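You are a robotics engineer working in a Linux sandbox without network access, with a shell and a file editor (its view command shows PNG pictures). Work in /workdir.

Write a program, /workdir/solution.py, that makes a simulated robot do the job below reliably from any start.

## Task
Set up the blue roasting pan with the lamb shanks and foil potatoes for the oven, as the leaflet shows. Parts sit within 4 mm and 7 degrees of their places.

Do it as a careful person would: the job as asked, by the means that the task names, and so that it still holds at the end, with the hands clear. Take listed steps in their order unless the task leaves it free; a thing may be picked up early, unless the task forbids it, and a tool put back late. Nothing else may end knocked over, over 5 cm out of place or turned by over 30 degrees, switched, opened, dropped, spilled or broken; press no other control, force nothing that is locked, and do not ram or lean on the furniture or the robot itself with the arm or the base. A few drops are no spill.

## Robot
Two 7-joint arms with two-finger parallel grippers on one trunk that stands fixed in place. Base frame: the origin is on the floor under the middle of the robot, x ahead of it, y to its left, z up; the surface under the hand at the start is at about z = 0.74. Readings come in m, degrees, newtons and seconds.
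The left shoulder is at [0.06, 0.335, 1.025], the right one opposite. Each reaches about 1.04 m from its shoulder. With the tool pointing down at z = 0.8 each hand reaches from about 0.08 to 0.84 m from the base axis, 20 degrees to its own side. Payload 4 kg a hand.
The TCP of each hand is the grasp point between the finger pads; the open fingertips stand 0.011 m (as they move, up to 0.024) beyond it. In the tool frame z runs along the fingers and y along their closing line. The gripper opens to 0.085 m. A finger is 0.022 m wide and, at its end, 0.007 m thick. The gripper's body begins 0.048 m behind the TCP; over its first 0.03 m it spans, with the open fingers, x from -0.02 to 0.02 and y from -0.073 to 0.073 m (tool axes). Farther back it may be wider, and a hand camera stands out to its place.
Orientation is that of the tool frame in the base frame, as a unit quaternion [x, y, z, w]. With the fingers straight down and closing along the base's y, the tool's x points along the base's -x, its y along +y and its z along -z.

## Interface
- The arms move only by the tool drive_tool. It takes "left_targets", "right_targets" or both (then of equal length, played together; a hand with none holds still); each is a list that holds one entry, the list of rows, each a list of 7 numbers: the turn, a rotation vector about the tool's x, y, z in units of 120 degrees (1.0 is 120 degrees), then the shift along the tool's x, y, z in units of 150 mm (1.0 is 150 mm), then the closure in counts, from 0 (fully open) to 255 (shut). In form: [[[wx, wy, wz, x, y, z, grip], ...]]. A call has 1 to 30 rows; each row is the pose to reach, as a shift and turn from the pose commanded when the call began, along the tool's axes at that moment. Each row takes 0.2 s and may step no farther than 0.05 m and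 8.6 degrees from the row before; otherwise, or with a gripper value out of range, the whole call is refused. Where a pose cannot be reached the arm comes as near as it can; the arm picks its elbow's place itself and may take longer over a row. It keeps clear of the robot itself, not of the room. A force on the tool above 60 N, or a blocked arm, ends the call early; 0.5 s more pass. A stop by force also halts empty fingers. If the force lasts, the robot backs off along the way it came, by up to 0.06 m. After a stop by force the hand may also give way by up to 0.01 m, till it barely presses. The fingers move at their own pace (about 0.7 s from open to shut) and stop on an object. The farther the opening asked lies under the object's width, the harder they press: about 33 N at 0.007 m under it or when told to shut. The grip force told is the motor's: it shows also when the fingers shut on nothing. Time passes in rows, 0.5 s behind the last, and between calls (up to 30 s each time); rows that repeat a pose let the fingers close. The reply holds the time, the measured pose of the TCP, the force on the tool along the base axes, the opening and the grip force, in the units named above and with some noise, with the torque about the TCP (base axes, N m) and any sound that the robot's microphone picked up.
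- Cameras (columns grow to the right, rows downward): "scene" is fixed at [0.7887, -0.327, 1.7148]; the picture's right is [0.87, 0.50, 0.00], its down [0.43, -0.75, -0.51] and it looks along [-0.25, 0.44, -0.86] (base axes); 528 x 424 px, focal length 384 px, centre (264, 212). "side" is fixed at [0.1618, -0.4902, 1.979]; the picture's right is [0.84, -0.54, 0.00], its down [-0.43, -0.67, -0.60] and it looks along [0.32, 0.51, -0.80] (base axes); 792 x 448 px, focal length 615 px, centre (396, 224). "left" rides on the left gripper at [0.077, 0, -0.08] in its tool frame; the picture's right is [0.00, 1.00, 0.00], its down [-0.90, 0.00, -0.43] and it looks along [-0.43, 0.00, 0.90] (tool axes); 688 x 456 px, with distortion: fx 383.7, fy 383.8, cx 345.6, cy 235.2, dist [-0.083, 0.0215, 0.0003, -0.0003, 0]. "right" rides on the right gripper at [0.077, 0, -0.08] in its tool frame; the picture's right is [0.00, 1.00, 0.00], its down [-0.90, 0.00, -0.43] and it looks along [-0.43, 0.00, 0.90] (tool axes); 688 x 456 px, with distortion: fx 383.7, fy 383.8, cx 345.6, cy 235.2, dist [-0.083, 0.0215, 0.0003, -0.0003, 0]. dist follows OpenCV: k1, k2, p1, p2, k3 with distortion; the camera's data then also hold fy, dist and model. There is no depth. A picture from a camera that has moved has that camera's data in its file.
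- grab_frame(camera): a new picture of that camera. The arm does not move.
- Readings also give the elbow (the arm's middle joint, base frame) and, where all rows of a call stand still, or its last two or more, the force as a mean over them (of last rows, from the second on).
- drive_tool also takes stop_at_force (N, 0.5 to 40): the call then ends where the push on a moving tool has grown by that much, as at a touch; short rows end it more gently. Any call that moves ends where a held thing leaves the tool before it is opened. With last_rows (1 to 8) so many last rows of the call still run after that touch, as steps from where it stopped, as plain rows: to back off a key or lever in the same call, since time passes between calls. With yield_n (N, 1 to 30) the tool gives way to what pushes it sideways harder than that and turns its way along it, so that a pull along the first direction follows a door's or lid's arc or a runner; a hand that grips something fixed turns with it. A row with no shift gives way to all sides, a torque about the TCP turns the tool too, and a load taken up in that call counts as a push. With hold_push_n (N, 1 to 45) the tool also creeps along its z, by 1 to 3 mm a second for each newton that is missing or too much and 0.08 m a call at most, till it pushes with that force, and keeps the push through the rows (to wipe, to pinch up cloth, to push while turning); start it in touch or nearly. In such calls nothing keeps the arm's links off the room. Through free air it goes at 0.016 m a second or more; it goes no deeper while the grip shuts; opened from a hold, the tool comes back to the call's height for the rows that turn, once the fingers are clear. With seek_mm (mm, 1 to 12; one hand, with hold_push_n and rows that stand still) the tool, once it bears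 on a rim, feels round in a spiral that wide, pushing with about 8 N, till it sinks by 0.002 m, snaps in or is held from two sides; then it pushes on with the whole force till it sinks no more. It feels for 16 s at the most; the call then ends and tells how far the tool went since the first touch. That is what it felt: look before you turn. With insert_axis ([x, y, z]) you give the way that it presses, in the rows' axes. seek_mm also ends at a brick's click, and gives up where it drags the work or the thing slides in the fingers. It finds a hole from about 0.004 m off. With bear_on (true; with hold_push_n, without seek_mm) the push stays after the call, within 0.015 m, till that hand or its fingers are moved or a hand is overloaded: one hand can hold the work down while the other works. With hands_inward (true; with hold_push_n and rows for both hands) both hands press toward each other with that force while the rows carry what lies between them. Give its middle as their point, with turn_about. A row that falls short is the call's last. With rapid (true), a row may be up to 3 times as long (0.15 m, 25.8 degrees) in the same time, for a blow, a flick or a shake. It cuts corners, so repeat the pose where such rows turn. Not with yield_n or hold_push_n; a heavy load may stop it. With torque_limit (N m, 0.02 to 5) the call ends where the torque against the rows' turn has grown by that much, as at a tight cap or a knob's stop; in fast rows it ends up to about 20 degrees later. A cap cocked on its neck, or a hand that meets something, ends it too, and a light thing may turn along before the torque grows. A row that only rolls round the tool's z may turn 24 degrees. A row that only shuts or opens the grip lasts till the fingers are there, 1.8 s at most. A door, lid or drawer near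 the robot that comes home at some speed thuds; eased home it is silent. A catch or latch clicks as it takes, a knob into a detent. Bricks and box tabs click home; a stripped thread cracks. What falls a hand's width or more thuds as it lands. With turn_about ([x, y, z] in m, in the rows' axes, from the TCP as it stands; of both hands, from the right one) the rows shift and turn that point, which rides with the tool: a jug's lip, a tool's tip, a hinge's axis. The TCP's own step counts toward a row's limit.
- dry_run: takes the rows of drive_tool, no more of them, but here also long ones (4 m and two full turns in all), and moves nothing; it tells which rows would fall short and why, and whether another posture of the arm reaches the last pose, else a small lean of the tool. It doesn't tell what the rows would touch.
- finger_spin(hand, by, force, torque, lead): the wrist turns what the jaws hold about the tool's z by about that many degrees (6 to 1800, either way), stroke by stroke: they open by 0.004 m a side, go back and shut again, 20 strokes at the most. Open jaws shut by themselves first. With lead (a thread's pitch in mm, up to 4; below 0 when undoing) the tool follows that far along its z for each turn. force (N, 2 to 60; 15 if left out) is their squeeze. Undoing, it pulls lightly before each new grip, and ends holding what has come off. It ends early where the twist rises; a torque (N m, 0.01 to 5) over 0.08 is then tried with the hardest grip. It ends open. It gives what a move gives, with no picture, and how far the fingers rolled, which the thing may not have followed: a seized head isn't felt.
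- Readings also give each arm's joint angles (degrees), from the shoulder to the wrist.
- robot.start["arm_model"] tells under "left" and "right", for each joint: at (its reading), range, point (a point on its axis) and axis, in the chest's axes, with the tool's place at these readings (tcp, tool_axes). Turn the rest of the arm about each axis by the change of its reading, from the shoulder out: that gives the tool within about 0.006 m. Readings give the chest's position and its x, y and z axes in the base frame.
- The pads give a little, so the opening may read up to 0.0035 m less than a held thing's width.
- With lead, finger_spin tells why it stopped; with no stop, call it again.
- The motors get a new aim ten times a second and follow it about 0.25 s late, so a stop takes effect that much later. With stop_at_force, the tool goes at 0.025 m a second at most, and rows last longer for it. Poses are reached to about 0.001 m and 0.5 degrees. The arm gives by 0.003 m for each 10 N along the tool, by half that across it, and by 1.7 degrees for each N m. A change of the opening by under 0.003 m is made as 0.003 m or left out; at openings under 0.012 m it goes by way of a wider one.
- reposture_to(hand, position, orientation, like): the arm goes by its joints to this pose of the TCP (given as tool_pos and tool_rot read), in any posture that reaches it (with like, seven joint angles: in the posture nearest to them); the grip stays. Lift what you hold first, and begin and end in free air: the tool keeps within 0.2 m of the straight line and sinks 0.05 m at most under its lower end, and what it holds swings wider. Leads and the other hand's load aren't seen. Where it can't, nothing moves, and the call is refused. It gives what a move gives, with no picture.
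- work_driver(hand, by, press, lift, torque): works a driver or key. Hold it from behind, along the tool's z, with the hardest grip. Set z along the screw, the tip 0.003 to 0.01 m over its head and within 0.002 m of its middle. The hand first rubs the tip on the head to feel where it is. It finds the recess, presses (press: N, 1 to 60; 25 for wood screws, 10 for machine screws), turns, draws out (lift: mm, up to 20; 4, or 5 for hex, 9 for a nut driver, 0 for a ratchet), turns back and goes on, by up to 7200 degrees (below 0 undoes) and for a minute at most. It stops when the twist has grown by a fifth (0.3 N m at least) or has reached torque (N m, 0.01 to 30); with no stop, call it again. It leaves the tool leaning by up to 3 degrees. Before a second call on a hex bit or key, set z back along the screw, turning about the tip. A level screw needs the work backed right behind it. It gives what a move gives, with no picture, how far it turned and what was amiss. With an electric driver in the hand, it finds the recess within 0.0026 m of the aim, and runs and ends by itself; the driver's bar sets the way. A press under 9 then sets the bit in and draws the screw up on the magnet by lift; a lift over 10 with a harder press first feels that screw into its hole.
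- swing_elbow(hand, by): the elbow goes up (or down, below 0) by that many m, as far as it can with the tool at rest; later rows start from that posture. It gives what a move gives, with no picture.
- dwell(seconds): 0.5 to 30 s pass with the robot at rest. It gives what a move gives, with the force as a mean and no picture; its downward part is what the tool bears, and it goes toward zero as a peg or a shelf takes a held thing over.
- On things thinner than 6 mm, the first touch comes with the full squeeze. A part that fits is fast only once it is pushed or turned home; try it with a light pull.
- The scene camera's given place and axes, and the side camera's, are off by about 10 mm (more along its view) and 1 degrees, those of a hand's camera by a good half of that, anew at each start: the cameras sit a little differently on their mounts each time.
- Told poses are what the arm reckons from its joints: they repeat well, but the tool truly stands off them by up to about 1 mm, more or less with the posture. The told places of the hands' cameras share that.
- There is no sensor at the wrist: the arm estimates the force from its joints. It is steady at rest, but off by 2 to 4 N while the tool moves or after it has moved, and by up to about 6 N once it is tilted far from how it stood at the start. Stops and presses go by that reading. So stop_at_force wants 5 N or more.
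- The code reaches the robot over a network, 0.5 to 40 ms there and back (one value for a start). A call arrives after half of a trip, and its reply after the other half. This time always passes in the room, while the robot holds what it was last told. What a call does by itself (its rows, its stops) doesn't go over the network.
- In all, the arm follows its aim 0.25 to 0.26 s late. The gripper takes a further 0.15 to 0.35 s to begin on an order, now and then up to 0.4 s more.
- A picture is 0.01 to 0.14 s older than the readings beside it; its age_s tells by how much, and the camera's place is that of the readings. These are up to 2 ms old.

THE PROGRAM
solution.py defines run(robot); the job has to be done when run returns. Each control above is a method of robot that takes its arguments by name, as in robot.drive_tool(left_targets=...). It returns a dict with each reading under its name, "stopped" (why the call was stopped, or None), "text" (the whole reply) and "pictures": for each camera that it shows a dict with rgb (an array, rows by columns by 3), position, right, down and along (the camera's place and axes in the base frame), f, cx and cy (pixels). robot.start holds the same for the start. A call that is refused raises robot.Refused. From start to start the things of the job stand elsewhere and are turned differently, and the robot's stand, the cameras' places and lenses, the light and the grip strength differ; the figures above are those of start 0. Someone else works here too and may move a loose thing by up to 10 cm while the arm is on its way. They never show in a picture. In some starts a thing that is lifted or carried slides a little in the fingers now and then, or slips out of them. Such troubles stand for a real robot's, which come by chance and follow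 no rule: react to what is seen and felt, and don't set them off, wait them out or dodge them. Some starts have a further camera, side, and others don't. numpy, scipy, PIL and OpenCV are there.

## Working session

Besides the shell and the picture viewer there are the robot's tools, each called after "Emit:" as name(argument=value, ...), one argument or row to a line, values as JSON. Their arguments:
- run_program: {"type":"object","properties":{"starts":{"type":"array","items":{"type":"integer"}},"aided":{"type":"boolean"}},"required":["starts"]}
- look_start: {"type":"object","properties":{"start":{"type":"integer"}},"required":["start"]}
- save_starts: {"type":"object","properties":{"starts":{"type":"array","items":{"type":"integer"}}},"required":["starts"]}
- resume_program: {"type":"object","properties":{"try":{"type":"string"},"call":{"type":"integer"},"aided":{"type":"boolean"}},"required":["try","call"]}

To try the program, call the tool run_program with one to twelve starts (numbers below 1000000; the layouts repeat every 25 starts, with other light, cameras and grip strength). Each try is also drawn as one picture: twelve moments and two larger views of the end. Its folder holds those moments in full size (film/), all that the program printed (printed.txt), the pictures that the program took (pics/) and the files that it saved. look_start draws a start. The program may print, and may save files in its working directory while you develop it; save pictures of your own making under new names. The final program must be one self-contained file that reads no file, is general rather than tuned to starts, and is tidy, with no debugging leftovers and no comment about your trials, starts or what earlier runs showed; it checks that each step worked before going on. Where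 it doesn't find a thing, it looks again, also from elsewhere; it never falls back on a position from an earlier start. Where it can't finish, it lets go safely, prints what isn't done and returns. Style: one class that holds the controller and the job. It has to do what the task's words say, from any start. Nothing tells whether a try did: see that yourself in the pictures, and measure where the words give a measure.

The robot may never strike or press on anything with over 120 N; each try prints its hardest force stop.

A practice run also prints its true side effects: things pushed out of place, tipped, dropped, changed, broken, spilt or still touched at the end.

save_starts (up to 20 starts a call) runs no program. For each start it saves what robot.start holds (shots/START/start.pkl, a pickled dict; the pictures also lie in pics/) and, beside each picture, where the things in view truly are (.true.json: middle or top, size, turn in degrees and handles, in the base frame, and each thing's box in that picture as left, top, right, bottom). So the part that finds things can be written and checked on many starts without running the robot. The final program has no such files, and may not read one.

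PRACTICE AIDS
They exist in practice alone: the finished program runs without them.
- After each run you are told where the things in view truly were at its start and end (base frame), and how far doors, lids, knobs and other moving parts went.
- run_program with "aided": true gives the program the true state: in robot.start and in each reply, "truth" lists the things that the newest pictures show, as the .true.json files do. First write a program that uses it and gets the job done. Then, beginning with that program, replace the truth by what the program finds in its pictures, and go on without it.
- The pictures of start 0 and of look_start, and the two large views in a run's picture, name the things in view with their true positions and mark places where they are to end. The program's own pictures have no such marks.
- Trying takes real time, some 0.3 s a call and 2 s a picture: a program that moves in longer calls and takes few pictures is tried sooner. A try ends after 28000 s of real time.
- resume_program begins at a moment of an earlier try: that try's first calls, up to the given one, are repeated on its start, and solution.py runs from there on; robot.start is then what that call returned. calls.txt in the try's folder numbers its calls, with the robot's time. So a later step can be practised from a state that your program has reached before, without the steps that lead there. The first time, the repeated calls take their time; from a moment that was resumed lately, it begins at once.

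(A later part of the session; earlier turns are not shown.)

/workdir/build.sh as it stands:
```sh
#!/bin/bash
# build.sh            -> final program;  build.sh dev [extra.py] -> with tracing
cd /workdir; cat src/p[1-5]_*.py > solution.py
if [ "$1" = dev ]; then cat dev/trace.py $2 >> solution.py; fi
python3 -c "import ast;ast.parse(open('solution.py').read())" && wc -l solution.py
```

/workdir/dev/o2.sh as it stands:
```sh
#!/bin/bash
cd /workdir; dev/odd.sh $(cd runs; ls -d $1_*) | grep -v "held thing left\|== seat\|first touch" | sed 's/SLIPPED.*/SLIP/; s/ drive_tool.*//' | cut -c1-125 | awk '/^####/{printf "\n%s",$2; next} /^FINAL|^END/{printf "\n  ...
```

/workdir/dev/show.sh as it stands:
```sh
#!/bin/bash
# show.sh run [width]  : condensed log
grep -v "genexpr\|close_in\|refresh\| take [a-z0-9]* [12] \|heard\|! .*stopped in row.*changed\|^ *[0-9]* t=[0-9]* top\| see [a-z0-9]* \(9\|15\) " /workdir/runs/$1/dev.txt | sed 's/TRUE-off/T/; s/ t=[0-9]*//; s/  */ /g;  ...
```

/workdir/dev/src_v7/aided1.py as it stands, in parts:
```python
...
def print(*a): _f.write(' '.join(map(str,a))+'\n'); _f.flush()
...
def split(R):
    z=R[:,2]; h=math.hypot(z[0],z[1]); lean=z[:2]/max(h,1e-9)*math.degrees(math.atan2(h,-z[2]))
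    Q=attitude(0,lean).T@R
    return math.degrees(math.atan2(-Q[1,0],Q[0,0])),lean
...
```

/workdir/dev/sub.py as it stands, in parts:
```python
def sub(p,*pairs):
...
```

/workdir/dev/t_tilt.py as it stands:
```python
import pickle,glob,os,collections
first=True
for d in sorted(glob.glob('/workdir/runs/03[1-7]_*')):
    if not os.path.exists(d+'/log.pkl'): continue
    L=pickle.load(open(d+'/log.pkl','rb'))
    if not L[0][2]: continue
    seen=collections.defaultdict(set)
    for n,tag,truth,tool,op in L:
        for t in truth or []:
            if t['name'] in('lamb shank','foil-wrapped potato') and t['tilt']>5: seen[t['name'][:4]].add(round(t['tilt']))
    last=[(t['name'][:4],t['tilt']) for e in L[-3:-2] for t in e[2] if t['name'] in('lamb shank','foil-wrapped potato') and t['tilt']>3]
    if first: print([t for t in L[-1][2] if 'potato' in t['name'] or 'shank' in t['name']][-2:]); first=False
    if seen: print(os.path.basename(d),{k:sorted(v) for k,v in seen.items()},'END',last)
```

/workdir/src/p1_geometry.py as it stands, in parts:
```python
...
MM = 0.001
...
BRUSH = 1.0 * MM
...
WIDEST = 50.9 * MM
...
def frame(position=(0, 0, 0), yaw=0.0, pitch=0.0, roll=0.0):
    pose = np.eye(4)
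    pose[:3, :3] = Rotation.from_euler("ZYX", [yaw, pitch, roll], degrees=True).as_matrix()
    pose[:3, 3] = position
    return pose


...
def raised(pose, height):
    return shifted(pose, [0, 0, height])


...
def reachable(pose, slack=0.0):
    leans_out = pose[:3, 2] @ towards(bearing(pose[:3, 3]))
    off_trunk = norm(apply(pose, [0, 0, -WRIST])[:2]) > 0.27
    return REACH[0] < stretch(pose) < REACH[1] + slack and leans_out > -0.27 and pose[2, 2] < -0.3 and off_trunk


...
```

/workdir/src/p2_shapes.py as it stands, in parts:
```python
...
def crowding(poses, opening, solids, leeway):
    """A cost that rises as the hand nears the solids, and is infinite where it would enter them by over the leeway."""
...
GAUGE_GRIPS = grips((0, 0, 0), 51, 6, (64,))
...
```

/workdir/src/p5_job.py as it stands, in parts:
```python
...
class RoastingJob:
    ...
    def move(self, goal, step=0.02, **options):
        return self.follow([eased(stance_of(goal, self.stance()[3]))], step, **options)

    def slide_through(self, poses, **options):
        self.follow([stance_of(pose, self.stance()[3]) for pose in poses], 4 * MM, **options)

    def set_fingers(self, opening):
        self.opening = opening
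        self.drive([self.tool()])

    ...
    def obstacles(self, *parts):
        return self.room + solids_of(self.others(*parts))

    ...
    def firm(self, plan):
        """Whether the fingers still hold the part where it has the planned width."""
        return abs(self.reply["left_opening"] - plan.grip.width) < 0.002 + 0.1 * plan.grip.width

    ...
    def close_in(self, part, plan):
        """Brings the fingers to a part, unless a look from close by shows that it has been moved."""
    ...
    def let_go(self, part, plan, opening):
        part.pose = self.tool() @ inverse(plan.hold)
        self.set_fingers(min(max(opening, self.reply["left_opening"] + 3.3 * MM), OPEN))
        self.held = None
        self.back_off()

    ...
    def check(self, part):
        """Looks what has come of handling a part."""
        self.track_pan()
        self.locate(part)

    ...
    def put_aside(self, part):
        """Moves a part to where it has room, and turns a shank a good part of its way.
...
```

```bash
cd /workdir; grep -h "ROLL\|width\|!\|END" runs/039_*/dev.txt | cut -c1-110 | sed 's/TRUE-off \[.*\]//' | awk '/width 0/{printf " %.1f(T%s)",$5*1000,$NF; next} /width/{next} {printf "\n%s",$0}'
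```

```text
 68 t=108 ROLL-BACK? potato3 [ -82.7 -274.1   19. ] 17.2  -1 tilt 47
      ! 78 stopped in row 9 (left hand): the force on the tool changed by as much as was asked; the commanded 
 87 t=137 ROLL-BACK True fallen True  -0 tilt 47
 87 t=137 ROLL-BACK? potato3 [ -23.5 -285.1   19. ] 16.4  -0 tilt 47
      ! 97 stopped in row 9 (left hand): the force on the tool changed by as much as was asked; the commanded 
106 t=168 ROLL-BACK True fallen True  -2 tilt 47
106 t=168 ROLL-BACK? potato3 [ -72.6 -233.6   19. ] 17.2  -2 tilt 47 49.1(T47) 52.0(T0)
135 t=210 ROLL-BACK True fallen False  -3 tilt 0
177 t=270 ROLL-BACK? potato4 [-246.5   13.2   19. ] 132.8  0 tilt 129 50.1(T129) 49.7(T159) 50.1(T154) 49.7(T114) 48.0(T78) 51.6(T5)
234 t=350 ROLL-BACK True fallen False  -0 tilt 0
290 t=440 ROLL-BACK? potato5 [-252.3  -89.2   19. ] 77.7  -1 tilt 159
      ! 300 stopped in row 9 (left hand): the force on the tool changed by as much as was asked; the commanded
309 t=471 ROLL-BACK True fallen True  -3 tilt 159
309 t=471 ROLL-BACK? potato5 [-296.5 -134.6   19. ] 79.6  -3 tilt 159 50.1(T159) 50.4(T155) 49.7(T114) 48.0(T76) 50.1(T47) 52.0(T0)
366 t=554 ROLL-BACK True fallen False  -3 tilt 0
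382 t=576 ROLL-BACK? potato6 [-333.9 -284.2   19. ] 102.6  -1 tilt 47 49.7(T48) 52.0(T0)
411 t=617 ROLL-BACK True fallen False  -2 tilt 0
END t 619.6 calls 412
 68 t=114 ROLL-BACK? potato3 [-199.2  -13.3   19. ] 131.8  -2 tilt 59 49.9(T60) 51.6(T0)
 97 t=154 ROLL-BACK True fallen False  -2 tilt 0
      ! 108 left hand out of reach, approached as far as the arm can: row 8 (row 8: joint 4 at its end (1 is a
139 t=224 ROLL-BACK? potato4 [ -32.7 -280.5   19. ] 96.8  2 tilt 105 48.4(T105) 49.2(T129) 49.6(T159) 49.9(T156) 48.8(T111) 48.8(T57) 51.6(T3)
203 t=316 ROLL-BACK True fallen False  1 tilt 0
258 t=384 ROLL-BACK? potato5 [-105.3 -366.3   19. ] 162.5  -0 tilt 154 50.4(T153) 49.6(T159) 50.4(T129) 48.4(T103) 48.4(T72) 50.4(T23) 49.6(T47) 48.8(T56) 48.4(T75) 48.4(T112) 49.9(T153)
354 t=522 ROLL-BACK True fallen False  -2 tilt 164
370 t=544 ROLL-BACK? potato6 [-240.1 -182.6   19. ] 38.2  1 tilt 47 49.9(T47) 52.0(T0)
399 t=581 ROLL-BACK True fallen False  1 tilt 0
END t 583.1 calls 400
```

```bash
cd /workdir/dev; cat > e1.py <<'E'
from sub import sub
sub('p5',
(("        def width(lean):","    # ------------------------------------------------------------ the steps"),
'''        def leaning(lean):
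            return part.pose @ frame(roll=lean) @ plan.hold

        def width(lean):
            self.set_fingers(plan.opening)
            self.move(leaning(lean))
            self.set_fingers(0)
            return self.reply["left_opening"]

        plan, leans, side = self.plan(part, [part.pose], GAUGE_GRIPS), (-16, 16), None
        if (plan is None or not all(reachable(leaning(lean)) for lean in leans)
                or crowding(map(leaning, leans), plan.opening, self.obstacles(part), BRUSH) == np.inf):
            return self.put_aside(part)
        if self.close_in(part, plan):
            for _ in range(8):
                part.fallen = width(0) < WIDEST
                if not (part.fallen and self.firm(plan)):
                    break
                side = side or max(leans, key=width)
                width(side)
                way = [raised(leaning(side), 3 * MM), raised(leaning(-side), 3 * MM), raised(leaning(-side), MM)]
                self.slide_through(way, stop_at_force=20)
            self.let_go(part, plan, plan.opening)
        self.check(part)
        return True

'''))
E
python3 e1.py; cd ..; ./build.sh dev; grep -n "def transfer" -A16 src/p5_job.py; cat dev/odd.sh
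```

```text
1706 solution.py
632:    def transfer(self, part, plan):
633-        """Lifts a part to its goal, and looks where it has come to lie."""
634-        if self.take(part, plan):
635-            above = self.carry(part, plan, plan.place) and self.firm(plan)
636-            if above and KINDS[part.kind].entry and self.in_pan(plan.goal):
637-                way = [plan.goal @ step @ inverse(plan.goal) @ plan.place for step in KINDS[part.kind].entry]
638-                self.slide_through(way, stop_at_force=12)
639-            if above and self.lower(part, plan, plan.place, plan.grip.drop) or not self.holding(plan):
640-                part.fallen |= not self.holding(plan)
641-                self.let_go(part, plan, plan.release)
642-            else:
643-                part.failed.append(plan)
644-                self.put_back(part, plan)
645-                self.review()
646-        self.check(part)
647-
648-    def draw(self, part, goals, grips, lift=1.5 * MM):
#!/bin/bash
# only the unusual events
for r in "$@"; do echo "#### $r"; /workdir/dev/show.sh $r 120 | grep "PAN-SLID\|SLIP\|BLOCK\|NOT-\|MAKE\|PUSHED\|FINAL\|END\|try [2-9]\|try 1[01]\| ! \|tumbled\|STAND-UP [TF]\|DROP\|None\|Error" ; done
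```

Emit:
run_program(
  starts=[522,610,119,616,617,619,622,623],
  aided=true,
)

```text
start 522: the program ran to its end; ended at 532 s after 327 calls; force stops 0; side effects: none; picture: runs/040_start522/film.png
truly, at the start (base frame, m): pan divider middle [0.466, 0.437, 0.762], turned -24.0 degrees; bone rest middle [0.569, 0.795, 0.761], turned -94.0 degrees; potato rack middle [0.916, 0.159, 0.768], turned -163.0 degrees; lamb shank middle [0.741, 0.804, 0.779], turned 4.0 degrees; lamb shank middle [0.462, 0.756, 0.769], turned 129.0 degrees; foil-wrapped potato middle [0.541, 0.277, 0.764], turned 112.0 degrees; foil-wrapped potato middle [0.589, 0.084, 0.764], turned 161.0 degrees; foil-wrapped potato middle [0.761, 0.223, 0.764], turned 26.0 degrees; foil-wrapped potato middle [0.728, 0.094, 0.764], turned 84.0 degrees; gas knob middle [0.563, -0.16, 0.752], turned -90.0 degrees; blue roasting pan middle [0.73, 0.465, 0.766], turned -90.0 degrees; flame ring middle [0.63, -0.07, 0.746], turned -90.0 degrees; gas jet middle [0.565, -0.22, 0.749], turned -90.0 degrees
truly, at the end (base frame, m): pan divider middle [0.731, 0.466, 0.767], turned -90.0 degrees; bone rest middle [0.776, 0.542, 0.766], turned -90.0 degrees; potato rack middle [0.731, 0.389, 0.773], turned -90.0 degrees; lamb shank middle [0.729, 0.575, 0.774], turned 0.0 degrees; lamb shank middle [0.731, 0.509, 0.774], turned 0.0 degrees; foil-wrapped potato middle [0.683, 0.355, 0.773], turned 1.0 degrees; foil-wrapped potato middle [0.778, 0.353, 0.773], turned -180.0 degrees; foil-wrapped potato middle [0.778, 0.423, 0.773], turned -2.0 degrees; foil-wrapped potato middle [0.681, 0.422, 0.773], turned 179.0 degrees; blue roasting pan middle [0.73, 0.465, 0.766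], turned -90.0 degrees; gas jet middle [0.565, -0.22, 0.749], turned -90.0 degrees
The pan is set up as the leaflet shows.

start 610: the program ran to its end; ended at 436 s after 297 calls; force stops 0; side effects: none; picture: runs/040_start610/film.png
truly, at the start (base frame, m): pan divider middle [0.421, 0.352, 0.762], turned -87.0 degrees; bone rest middle [0.488, 0.443, 0.761], turned -42.0 degrees; potato rack middle [0.782, 0.06, 0.768], turned 147.0 degrees; lamb shank middle [0.694, 0.693, 0.779], turned 4.0 degrees; lamb shank middle [0.694, 0.601, 0.779], turned -3.0 degrees; foil-wrapped potato middle [0.408, 0.219, 0.764], turned 13.0 degrees; foil-wrapped potato middle [0.585, -0.012, 0.764], turned 155.0 degrees; foil-wrapped potato middle [0.612, 0.098, 0.764], turned -45.0 degrees; foil-wrapped potato middle [0.439, 0.015, 0.764], turned -74.0 degrees; flame ring middle [0.58, -0.17, 0.746], turned -90.0 degrees; blue roasting pan middle [0.68, 0.365, 0.766], turned -90.0 degrees; gas knob middle [0.513, -0.26, 0.752], turned -90.0 degrees; gas jet middle [0.515, -0.32, 0.749], turned -90.0 degrees
truly, at the end (base frame, m): pan divider middle [0.681, 0.365, 0.767], turned -90.0 degrees; bone rest middle [0.726, 0.441, 0.766], turned 90.0 degrees; potato rack middle [0.68, 0.287, 0.773], turned 90.0 degrees; lamb shank middle [0.68, 0.475, 0.774], turned 1.0 degrees; lamb shank middle [0.679, 0.408, 0.774], turned 0.0 degrees; foil-wrapped potato middle [0.729, 0.255, 0.773], turned -1.0 degrees; foil-wrapped potato middle [0.631, 0.322, 0.773], turned -179.0 degrees; foil-wrapped potato middle [0.632, 0.254, 0.773], turned 1.0 degrees; foil-wrapped potato middle [0.728, 0.322, 0.773], turned 2.0 degrees; blue roasting pan middle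 [0.68, 0.365, 0.766], turned -90.0 degrees; flame cap middle [0.508, -0.533, 0.747], turned -90.0 degrees; gas knob middle [0.513, -0.26, 0.752], turned -90.0 degrees
The pan is set up as the leaflet shows.

start 119: the program ran to its end; ended at 401 s after 258 calls; force stops 0; side effects: none; picture: runs/040_start119/film.png
truly, at the start (base frame, m): pan divider middle [0.41, 0.596, 0.762], turned 8.0 degrees; bone rest middle [0.528, 0.45, 0.761], turned 109.0 degrees; potato rack middle [0.848, 0.116, 0.768], turned 18.0 degrees; lamb shank middle [0.706, 0.758, 0.779], turned 6.0 degrees; lamb shank middle [0.709, 0.666, 0.779], turned -1.0 degrees; foil-wrapped potato middle [0.683, 0.162, 0.764], turned -19.0 degrees; foil-wrapped potato middle [0.483, 0.038, 0.764], turned 2.0 degrees; foil-wrapped potato middle [0.523, 0.163, 0.764], turned 160.0 degrees; foil-wrapped potato middle [0.463, 0.282, 0.764], turned 76.0 degrees; blue roasting pan middle [0.73, 0.415, 0.766], turned -90.0 degrees; red meat board middle [0.707, 0.712, 0.745], turned -88.0 degrees; flame ring middle [0.63, -0.12, 0.746], turned -90.0 degrees; gas knob middle [0.563, -0.21, 0.752], turned -90.0 degrees
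truly, at the end (base frame, m): pan divider middle [0.729, 0.415, 0.767], turned -90.0 degrees; bone rest middle [0.776, 0.492, 0.766], turned -90.0 degrees; potato rack middle [0.73, 0.339, 0.773], turned 91.0 degrees; lamb shank middle [0.729, 0.459, 0.774], turned 1.0 degrees; lamb shank middle [0.73, 0.524, 0.774], turned 0.0 degrees; foil-wrapped potato middle [0.682, 0.371, 0.773], turned -3.0 degrees; foil-wrapped potato middle [0.682, 0.307, 0.773], turned 0.0 degrees; foil-wrapped potato middle [0.779, 0.303, 0.773], turned 180.0 degrees; foil-wrapped potato middle [0.777, 0.372, 0.773], turned -2.0 degrees; blue roasting pan middle [0.73, 0.415, 0.766], turned -90.0 degrees; gas jet middle [0.565, -0.27, 0.749], turned -90.0 degrees; gas knob middle [0.563, -0.21, 0.752], turned -90.0 degrees
The pan is set up as the leaflet shows.

start 616: the program ran to its end; ended at 593 s after 384 calls; force stops 0; side effects: none; picture: runs/040_start616/film.png
truly, at the start (base frame, m): pan divider middle [0.438, 0.314, 0.762], turned -177.0 degrees; bone rest middle [0.497, 0.614, 0.761], turned 78.0 degrees; potato rack middle [0.895, 0.05, 0.768], turned 94.0 degrees; lamb shank middle [0.753, 0.755, 0.77], turned 0.0 degrees; lamb shank middle [0.415, 0.477, 0.769], turned -6.0 degrees; foil-wrapped potato middle [0.49, 0.152, 0.764], turned -35.0 degrees; foil-wrapped potato middle [0.452, -0.049, 0.764], turned 103.0 degrees; foil-wrapped potato middle [0.61, 0.141, 0.764], turned -158.0 degrees; foil-wrapped potato middle [0.554, -0.012, 0.764], turned 21.0 degrees; flame ring middle [0.58, -0.17, 0.746], turned -90.0 degrees; gas knob middle [0.513, -0.26, 0.752], turned -90.0 degrees; spill dish middle [0.736, -0.163, 0.749], turned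 -90.0 degrees; gas jet middle [0.515, -0.32, 0.749], turned -90.0 degrees; blue roasting pan middle [0.68, 0.365, 0.766], turned -90.0 degrees; gas ring body middle [0.702, -0.375, 0.778], turned -90.0 degrees; inner crown middle [0.513, -0.447, 0.748], turned -90.0 degrees
truly, at the end (base frame, m): pan divider middle [0.681, 0.366, 0.767], turned -90.0 degrees; bone rest middle [0.726, 0.442, 0.766], turned 90.0 degrees; potato rack middle [0.681, 0.288, 0.773], turned 90.0 degrees; lamb shank middle [0.68, 0.409, 0.774], turned 0.0 degrees; lamb shank middle [0.68, 0.475, 0.774], turned 0.0 degrees; foil-wrapped potato middle [0.633, 0.256, 0.773], turned 0.0 degrees; foil-wrapped potato middle [0.633, 0.322, 0.773], turned 177.0 degrees; foil-wrapped potato middle [0.729, 0.255, 0.773], turned -1.0 degrees; foil-wrapped potato middle [0.729, 0.321, 0.773], turned -2.0 degrees; inner crown middle [0.513, -0.447, 0.748], turned -90.0 degrees; blue roasting pan middle [0.68, 0.365, 0.766], turned -90.0 degrees; gas jet middle [0.515, -0.32, 0.749], turned -90.0 degrees; flame cap middle [0.508, -0.533, 0.747], turned -90.0 degrees; gas knob middle [0.513, -0.26, 0.752], turned -90.0 degrees
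The pan is set up as the leaflet shows.

start 617: the program ran to its end; ended at 430 s after 285 calls; force stops 0; side effects: none; picture: runs/040_start617/film.png
truly, at the start (base frame, m): pan divider middle [0.436, 0.282, 0.762], turned 88.0 degrees; bone rest middle [0.49, 0.41, 0.761], turned 167.0 degrees; potato rack middle [0.884, 0.032, 0.768], turned 103.0 degrees; lamb shank middle [0.787, 0.694, 0.779], turned 13.0 degrees; lamb shank middle [0.694, 0.601, 0.779], turned -3.0 degrees; foil-wrapped potato middle [0.599, 0.056, 0.764], turned 100.0 degrees; foil-wrapped potato middle [0.402, -0.01, 0.764], turned -133.0 degrees; foil-wrapped potato middle [0.637, -0.036, 0.764], turned 177.0 degrees; foil-wrapped potato middle [0.46, 0.176, 0.764], turned -83.0 degrees; blue roasting pan middle [0.68, 0.365, 0.766], turned -90.0 degrees; flame ring middle [0.58, -0.17, 0.746], turned -90.0 degrees; gas knob middle [0.513, -0.26, 0.752], turned -90.0 degrees; red meat board middle [0.693, 0.647, 0.745], turned -90.0 degrees; gas jet middle [0.515, -0.32, 0.749], turned -90.0 degrees; spill dish middle [0.736, -0.163, 0.749], turned -90.0 degrees; leaflet middle [0.929, 0.385, 0.873], turned -90.0 degrees
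truly, at the end (base frame, m): pan divider middle [0.68, 0.364, 0.767], turned 90.0 degrees; bone rest middle [0.726, 0.441, 0.766], turned -90.0 degrees; potato rack middle [0.681, 0.289, 0.773], turned 90.0 degrees; lamb shank middle [0.681, 0.474, 0.774], turned 0.0 degrees; lamb shank middle [0.68, 0.407, 0.774], turned 0.0 degrees; foil-wrapped potato middle [0.633, 0.257, 0.773], turned 0.0 degrees; foil-wrapped potato middle [0.727, 0.321, 0.773], turned -1.0 degrees; foil-wrapped potato middle [0.632, 0.323, 0.773], turned 178.0 degrees; foil-wrapped potato middle [0.728, 0.254, 0.773], turned 178.0 degrees; inner crown middle [0.513, -0.447, 0.748], turned -90.0 degrees; blue roasting pan middle [0.68, 0.365, 0.766], turned -90.0 degrees; flame cap middle [0.508, -0.533, 0.747], turned -90.0 degrees; gas knob middle [0.513, -0.26, 0.752], turned -90.0 degrees; ring cover middle [0.616, -0.565, 0.746], turned -90.0 degrees; pot support middle [0.569, -0.679, 0.787], turned -90.0 degrees
The pan is set up as the leaflet shows.

start 619: the program ran to its end; ended at 464 s after 289 calls; force stops 0; side effects: none; picture: runs/040_start619/film.png
truly, at the start (base frame, m): pan divider middle [0.409, 0.596, 0.762], turned 8.0 degrees; bone rest middle [0.527, 0.45, 0.761], turned 109.0 degrees; potato rack middle [0.848, 0.116, 0.768], turned 18.0 degrees; lamb shank middle [0.706, 0.758, 0.779], turned 6.0 degrees; lamb shank middle [0.709, 0.666, 0.779], turned -1.0 degrees; foil-wrapped potato middle [0.683, 0.163, 0.764], turned -19.0 degrees; foil-wrapped potato middle [0.483, 0.038, 0.764], turned 2.0 degrees; foil-wrapped potato middle [0.523, 0.163, 0.764], turned 160.0 degrees; foil-wrapped potato middle [0.463, 0.283, 0.764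], turned 76.0 degrees; flame cap middle [0.558, -0.483, 0.747], turned -90.0 degrees; inner crown middle [0.563, -0.397, 0.748], turned -90.0 degrees; pot support middle [0.619, -0.629, 0.787], turned -90.0 degrees; ring cover middle [0.666, -0.515, 0.746], turned -90.0 degrees; gas jet middle [0.565, -0.27, 0.749], turned -90.0 degrees; pot support middle [0.665, -0.629, 0.787], turned -90.0 degrees; gas ring body middle [0.752, -0.325, 0.778], turned -90.0 degrees
truly, at the end (base frame, m): pan divider middle [0.73, 0.416, 0.767], turned -90.0 degrees; bone rest middle [0.776, 0.492, 0.766], turned 90.0 degrees; potato rack middle [0.731, 0.338, 0.773], turned 90.0 degrees; lamb shank middle [0.732, 0.458, 0.774], turned 1.0 degrees; lamb shank middle [0.729, 0.525, 0.774], turned 0.0 degrees; foil-wrapped potato middle [0.683, 0.371, 0.773], turned -1.0 degrees; foil-wrapped potato middle [0.683, 0.305, 0.773], turned 2.0 degrees; foil-wrapped potato middle [0.779, 0.304, 0.773], turned 179.0 degrees; foil-wrapped potato middle [0.777, 0.372, 0.773], turned -1.0 degrees; inner crown middle [0.563, -0.397, 0.748], turned -90.0 degrees; flame cap middle [0.558, -0.483, 0.747], turned -90.0 degrees; blue roasting pan middle [0.73, 0.415, 0.766], turned -90.0 degrees; gas jet middle [0.565, -0.27, 0.749], turned -90.0 degrees; gas knob middle [0.563, -0.21, 0.752], turned -90.0 degrees; pot support middle [0.619, -0.629, 0.787], turned -90.0 degrees
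The pan is set up as the leaflet shows.

start 622: the program ran to its end; ended at 512 s after 329 calls; force stops 0; side effects: none; picture: runs/040_start622/film.png
truly, at the start (base frame, m): pan divider middle [0.466, 0.437, 0.762], turned -24.0 degrees; bone rest middle [0.569, 0.795, 0.761], turned -94.0 degrees; potato rack middle [0.916, 0.159, 0.768], turned -163.0 degrees; lamb shank middle [0.741, 0.804, 0.779], turned 4.0 degrees; lamb shank middle [0.462, 0.756, 0.769], turned 129.0 degrees; foil-wrapped potato middle [0.541, 0.277, 0.764], turned 112.0 degrees; foil-wrapped potato middle [0.589, 0.084, 0.764], turned 161.0 degrees; foil-wrapped potato middle [0.761, 0.223, 0.764], turned 26.0 degrees; foil-wrapped potato middle [0.728, 0.094, 0.764], turned 84.0 degrees; flame cap middle [0.558, -0.433, 0.747], turned -90.0 degrees; pot support middle [0.619, -0.579, 0.787], turned -90.0 degrees; inner crown middle [0.563, -0.347, 0.748], turned -90.0 degrees; pot support middle [0.665, -0.579, 0.787], turned -90.0 degrees; ring cover middle [0.666, -0.465, 0.746], turned -90.0 degrees; pot support middle [0.711, -0.579, 0.787], turned -90.0 degrees; blue draining holder middle [0.688, -0.583, 0.756], turned -90.0 degrees
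truly, at the end (base frame, m): pan divider middle [0.729, 0.466, 0.767], turned -90.0 degrees; bone rest middle [0.775, 0.542, 0.766], turned -90.0 degrees; potato rack middle [0.731, 0.39, 0.773], turned -89.0 degrees; lamb shank middle [0.73, 0.575, 0.774], turned 0.0 degrees; lamb shank middle [0.73, 0.509, 0.774], turned 1.0 degrees; foil-wrapped potato middle [0.681, 0.356, 0.773], turned 0.0 degrees; foil-wrapped potato middle [0.777, 0.355, 0.773], turned 178.0 degrees; foil-wrapped potato middle [0.78, 0.422, 0.773], turned 1.0 degrees; foil-wrapped potato middle [0.682, 0.421, 0.773], turned -1.0 degrees; blue roasting pan middle [0.73, 0.465, 0.766], turned -90.0 degrees
The pan is set up as the leaflet shows.

start 623: the program ran to its end; ended at 457 s after 277 calls; force stops 0; side effects: none; picture: runs/040_start623/film.png
truly, at the start (base frame, m): pan divider middle [0.587, 0.306, 0.762], turned 5.0 degrees; bone rest middle [0.522, 0.391, 0.761], turned 100.0 degrees; potato rack middle [0.87, -0.007, 0.768], turned 90.0 degrees; lamb shank middle [0.509, 0.537, 0.769], turned -177.0 degrees; lamb shank middle [0.683, 0.672, 0.779], turned -5.0 degrees; foil-wrapped potato middle [0.505, 0.226, 0.764], turned 121.0 degrees; foil-wrapped potato middle [0.504, -0.102, 0.764], turned -87.0 degrees; foil-wrapped potato middle [0.685, 0.023, 0.764], turned 163.0 degrees; foil-wrapped potato middle [0.528, 0.021, 0.764], turned 160.0 degrees; flame ring middle [0.63, -0.22, 0.746], turned -90.0 degrees; gas knob middle [0.563, -0.31, 0.752], turned -90.0 degrees; gas jet middle [0.565, -0.37, 0.749], turned -90.0 degrees; spill dish middle [0.786, -0.213, 0.749], turned -90.0 degrees; blue roasting pan middle [0.73, 0.315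, 0.766], turned -90.0 degrees
truly, at the end (base frame, m): pan divider middle [0.729, 0.316, 0.767], turned 90.0 degrees; bone rest middle [0.776, 0.391, 0.766], turned -91.0 degrees; potato rack middle [0.731, 0.237, 0.773], turned 89.0 degrees; lamb shank middle [0.731, 0.358, 0.774], turned 0.0 degrees; lamb shank middle [0.731, 0.423, 0.774], turned 0.0 degrees; foil-wrapped potato middle [0.777, 0.203, 0.773], turned -180.0 degrees; foil-wrapped potato middle [0.682, 0.271, 0.773], turned -3.0 degrees; foil-wrapped potato middle [0.681, 0.203, 0.773], turned 179.0 degrees; foil-wrapped potato middle [0.779, 0.27, 0.773], turned -178.0 degrees; gas jet middle [0.565, -0.37, 0.749], turned -90.0 degrees; blue roasting pan middle [0.73, 0.315, 0.766], turned -90.0 degrees; gas knob middle [0.563, -0.31, 0.752], turned -90.0 degrees
The pan is set up as the leaflet shows.
```

```bash
cd /workdir; sed -i 's/STAND-UP \[TF\]/STAND-UP [TF]\\|ROLL-BACK /' dev/odd.sh; dev/o2.sh 040 | cut -c1-900; sed -i 's/03\[1-7\]_/04[0-9]_/' dev/t_tilt.py; cd dev; timeout 100 python3 t_tilt.py | tail -n +2
```

```text
040_start119 |219 PUSHED potato (48, -110, 28) [0. -2. 0.]
   FINAL div(-1,0) res(0,1) rac(0,1) sha(0,0) sha(-1,1) pot(1,-2) pot(0,2) pot(-1,1) pot(0,0)
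   END t 401.0 calls 258 pics 53 open 0 tries [1, 1, 1, 1, 2, 1, 1, 1, 1]
040_start522 | 49 SLIP |113 PUSHED divider (0, 0, 22) [1. 1. 0.] |190 SLIP |217 ROLL-BACK True fallen False T [0.3 0.7 0.] 1 tilt 0
   FINAL div(1,1) res(0,1) rac(1,1) sha(-1,1) sha(1,1) pot(0,-2) pot(1,-0) pot(0,2) pot(-1,1)
   END t 531.5 calls 327 pics 66 open 0 tries [2, 1, 2, 1, 1, 3, 2, 1, 1]
040_start610 | 49 SLIP |258 PUSHED potato (48, -110, 28) [-1. -1. 0.]
   FINAL div(1,0) res(-0,0) rac(0,-1) sha(0,1) sha(-1,-0) pot(1,0) pot(-0,-1) pot(-0,1) pot(-1,1)
   END t 435.5 calls 297 pics 60 open 0 tries [2, 1, 1, 2, 1, 1, 2, 2, 1]
040_start616 | 72 SLIP | ! 91 stopped in row 2 : it sank and bears again, or is held from two sides |150 tumbled shank2 [73.6 389.4 23.3] 0.1 T [-1.3 0.2 1.7] -0 tilt 44 |150 MAKE-WAY shank2 |173 tumbled shank2 [41.5 390.6 22.6] -0.1 T [-1.2 0. 1.4] 0 tilt 120 |173 MAKE-WAY shank2 |211 NOT-TAKEN 0.0685 T [-86.3 33.3 -51.8] -3 tilt 0 |309 SLIP |333 ROLL-BACK True fallen False T [0.7 0.3 0.] -2 tilt 0
   FINAL div(1,1) res(-0,1) rac(1,-0) sha(0,1) sha(0,1) pot(1,0) pot(1,1) pot(1,0) pot(1,1)
   END t 592.9 calls 384 pics 80 open 0 tries [1, 2, 1, 1, 3, 4, 1, 3, 1]
040_start617 |112 tumbled shank2 [107.9 329.3 33.9] 12.9 T [-1.5 -1.2 0.1] 0 tilt 0 |186 SLIP |210 ROLL-BACK True fallen False T [-0.3 0.7 0.] -2 tilt 0
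   FINAL div(0,-1) res(-0,0) rac(1,1) sha(1,-0) sha(0,-1) pot(-0,-1) pot(1,2) pot(-1,0) pot(-0,2)
   END t 429.9 calls 285 pics 59 open 0 tries [1, 1, 1, 1, 1, 1, 3, 1, 1]
040_start619 | 67 NOT-TAKEN 0.02 T [-90.9 -11.2 -53.] -3 tilt 0 |101 tumbled rest7 [46. 76.7 19.5] 90.7 T [-0.6 -0.9 1.5] -1 tilt 0
   FINAL div(0,1) res(0,1) rac(1,0) sha(-1,1) sha(2,0) pot(1,-1) pot(1,0) pot(-1,1) pot(1,0)
   END t 464.1 calls 289 pics 61 open 0 tries [1, 2, 1, 1, 1, 1, 2, 1, 2]
040_start622 |206 PUSHED shank (0, 109, 29) [1. -1. 0.]
   FINAL div(-1,1) res(-1,1) rac(1,2) sha(0,1) sha(0,1) pot(-1,-0) pot(-1,1) pot(2,1) pot(0,-0)
   END t 511.9 calls 329 pics 64 open 0 tries [1, 1, 1, 2, 4, 1, 1, 2, 2]
040_start623 |130 MAKE-WAY shank2 |260 PUSHED divider (0, 0, 22) [0. 2. 0.]
   FINAL div(-1,1) res(0,0) rac(1,-1) sha(1,-1) sha(1,-0) pot(-1,-2) pot(-1,-2) pot(1,-1) pot(0,0)
   END t 456.9 calls 277 pics 56 open 0 tries [1, 1, 1, 1, 2, 2, 1, 1, 1]
040_start616 {'lamb': [44, 120]} END [('lamb', 120)]
```

```bash
cd /workdir; ./build.sh; awk 'length>120{print FILENAME": "FNR": "length}' solution.py; python3 - <<'E'
import ast,re,collections
s=open('solution.py').read(); t=ast.parse(s)
words=collections.Counter(re.findall(r'[A-Za-z_]\w*',s))
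names=set()
for n in ast.walk(t):
    if isinstance(n,(ast.FunctionDef,ast.ClassDef)): names.add(n.name)
    if isinstance(n,ast.Name) and isinstance(n.ctx,ast.Store): names.add(n.id)
    if isinstance(n,ast.Attribute) and isinstance(n.ctx,ast.Store): names.add(n.attr)
    if isinstance(n,ast.keyword) and n.arg: names.add(n.arg)
    if isinstance(n,ast.arg): names.add(n.arg)
print('once:',sorted(n for n in names if words[n]==1))
for f in ast.walk(t):
    if isinstance(f,ast.FunctionDef):
        st={n.id for n in ast.walk(f) if isinstance(n,ast.Name) and isinstance(n.ctx,ast.Store)}|{a.arg for a in f.args.args}
        ld={n.id for n in ast.walk(f) if isinstance(n,ast.Name) and isinstance(n.ctx,ast.Load)}
        u=st-ld-{'_','self'}
        if u: print(f.name,u)
print([l for l in s.split('\n') if re.search(r'open\(|pickle|truth|start \d|debug|trial|TODO',l)])
E
sed -n 60,256p src/p1_geometry.py
```

```text
1611 solution.py
once: ['__init__', 'borderMode', 'constant_values', 'hold_push_n', 'insert_axis', 'left_targets', 'returnPoints', 'return_index', 'seconds', 'seek_mm']
best_matches {'row'}
[]
    return pose


def apply(pose, points):
    return np.asarray(points) @ pose[:3, :3].T + pose[:3, 3]


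def moved_to(pose, position):
    pose = pose.copy()
    pose[:3, 3] = position
    return pose


def shifted(pose, shift):
    return moved_to(pose, pose[:3, 3] + shift)


def raised(pose, height):
    return shifted(pose, [0, 0, height])


def nudged(pose, change):
    """The pose after a shift (three numbers) and a yaw, pitch and roll, all in its own axes."""
    return pose @ frame(change[:3], *change[3:])


def nudged_level(pose, change):
    """The same, in level axes that have the pose's heading."""
    return nudged(levelled(pose), change) @ inverse(levelled(pose)) @ pose


def apart(first, second):
    """The level distance between two poses."""
    return norm(first[:2, 3] - second[:2, 3])


def angle_between(first, second):
    return math.degrees(Rotation.from_matrix((inverse(first) @ second)[:3, :3]).magnitude())


def wrap(angle, period=360.0):
    return (angle + period / 2) % period - period / 2


def heading(vector):
    return math.degrees(math.atan2(vector[1], vector[0]))


def towards(angle):
    return np.array([math.cos(math.radians(angle)), math.sin(math.radians(angle)), 0.0])


def between(first, second):
    return math.degrees(math.acos(np.clip(first @ second, -1, 1)))


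def solid(vertices):
    """A convex solid, with its corners and its bounding planes."""
    hull = ConvexHull(np.asarray(vertices, float) * MM)
    corners = hull.points[hull.vertices]
    planes = np.unique(hull.equations.round(6), axis=0)
    middle = corners.mean(axis=0)
    return Record(corners=corners, planes=planes, middle=middle, radius=norm(corners - middle, axis=1).max())


def box(xs, ys, zs):
    return solid(list(itertools.product(xs, ys, zs)))


def lathe(profile, squash=1.0, sides=24):
    """A solid turned about x from (x, radius) pairs."""
    angles = np.arange(sides) * 2 * math.pi / sides
    return solid([(x, r * math.cos(a), squash * r * math.sin(a)) for x, r in profile for a in angles])


def placed(pose, solids):
    result = []
    for piece in solids:
        normals = piece.planes[:, :3] @ pose[:3, :3].T
        planes = np.c_[normals, piece.planes[:, 3] - normals @ pose[:3, 3]]
        result.append(Record(corners=apply(pose, piece.corners), planes=planes,
                             middle=apply(pose, piece.middle), radius=piece.radius))
    return result


def gap(points, solids, enough=0.03):
    """The least distance from the points to the solids, below zero where they overlap."""
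    least, low, high = enough, points.min(axis=0) - enough, points.max(axis=0) + enough
    for piece in solids:
        if (piece.middle + piece.radius > low).all() and (piece.middle - piece.radius < high).all():
            inside = (points > piece.corners.min(axis=0) - least) & (points < piece.corners.max(axis=0) + least)
            near = points[inside.all(axis=1)]
            least = (near @ piece.planes[:, :3].T + piece.planes[:, 3]).max(axis=1).min(initial=least)
    return least


def hidden(points, eye, solids, swell=-0.4 * MM):
    """Which of the points are hidden from the eye by solids that are swollen by so much."""
    result = np.zeros(len(points), bool)
    rays = (points - eye) / norm(points - eye, axis=1, keepdims=True)
    for piece in solids:
        aside = norm(piece.middle - eye) ** 2 - (rays @ (piece.middle - eye)) ** 2
        near = np.flatnonzero(aside < (piece.radius + 2 * abs(swell)) ** 2)
        here = points[near] @ piece.planes[:, :3].T + piece.planes[:, 3] - swell
        slope = piece.planes[:, :3] @ eye + piece.planes[:, 3] - swell - here
        crossing = -here / np.where(np.abs(slope) < 1e-12, 1e-12, slope)
        enters = np.where(slope <= -1e-12, crossing, 0).max(axis=1, initial=0)
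        leaves = np.where(slope > -1e-12, crossing, 1).min(axis=1, initial=1)
        result[near] |= enters < leaves
    return result


def surface(solids, spacing):
    """The corners of the solids, and points that cover their faces at about this spacing."""
    points = []
    for piece in solids:
        for triangle in piece.corners[ConvexHull(piece.corners).simplices]:
            count = math.ceil(norm(triangle - np.roll(triangle, 1, axis=0), axis=1).max() / spacing)
            shares = [(i, j, count - i - j) for i in range(count + 1) for j in range(count + 1 - i)]
            points.append(np.array(shares) / count @ triangle)
    points = np.vstack([piece.corners for piece in solids] + points)
    return points[np.unique((points / spacing).round(), axis=0, return_index=True)[1]]


def tilt(pose):
    return between(pose[:3, 2], UP)


def levelled(pose):
    return frame(pose[:3, 3], heading(pose[:3, 0]))


# ---------------------------------------------------------------- the arm
# A stance is a pose of the tool as six numbers: its position, its yaw, and its tip's lean along x and y.

def pose_of(stance):
    leaning = frame(stance[:3])
    leaning[:3, :3] = Rotation.from_rotvec([stance[5], -stance[4], 0], degrees=True).as_matrix()
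    return leaning @ frame(yaw=stance[3]) @ DOWN


def stance_of(pose, near=0.0):
    """The stance of a pose, with the yaw that is nearest to the given one."""
    lean = between(pose[:3, 2], -UP) * towards(heading(pose[:3, 2]))[:2]
    yaw = -heading(pose_of([0, 0, 0, 0, *lean])[:3, :3].T @ pose[:3, 0])
    return np.array([*pose[:3, 3], near + wrap(yaw - near), *lean])


def bearing(position):
    return heading(position[:3] - SHOULDER)


def twist(pose):
    """About how far the wrist is wound at this pose."""
    return wrap(stance_of(pose)[3] - bearing(pose[:3, 3]))


def stretch(pose):
    return norm(apply(pose, [0, 0, -WRIST]) - SHOULDER)


def reachable(pose, slack=0.0):
    leans_out = pose[:3, 2] @ towards(bearing(pose[:3, 3]))
    off_trunk = norm(apply(pose, [0, 0, -WRIST])[:2]) > 0.27
    return REACH[0] < stretch(pose) < REACH[1] + slack and leans_out > -0.27 and pose[2, 2] < -0.3 and off_trunk


def eased(stance):
    """The stance, leant outward by a few degrees if it is just beyond reach."""
    excess = np.clip(stretch(pose_of(stance)) - REACH[1], 0, 0.03)
    return stance + np.r_[0, 0, 0, 0, math.degrees(excess / WRIST) * towards(bearing(stance))[:2]]


def aimed_at(target, distance, yaw, lean):
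    """The pose of the tool from which its camera looks at the target."""
    pose = pose_of([0, 0, 0, yaw, *lean])
    return moved_to(pose, target - apply(pose, LENS + distance * GAZE))


def approach(pose):
    return [pose @ frame([0, 0, -back]) for back in (0, 0.012, 0.025, HOVER)]


def path_through(stances, step):
    """The stances from the first to the last, in steps that one row may take."""
    path = []
    for start, end in zip(stances, stances[1:]):
        change = end - start
        rows = max(norm(change[:3]) / step, (abs(change[3]) + norm(change[4:])) / 7.5)
        path += list(np.linspace(start, end, math.ceil(rows - 0.01) + 1)[1:])
    return path or [stances[-1]]


def fingertip(opening):
    """How far the fingertips stand beyond the TCP."""
    return math.sqrt(0.05715 ** 2 - (opening / 2 - 0.0055) ** 2) - 0.0329
```

```bash
cd /workdir; ./build.sh; wc -l solution.py; python3 -c "import ast;ast.parse(open('solution.py').read())"; grep -n "truth\|open(\|imwrite\|pickle" solution.py | head; ls
```

```text
1611 solution.py
1611 solution.py
build.sh
dev
pics
runs
shots
solution.py
src
start0
view
```

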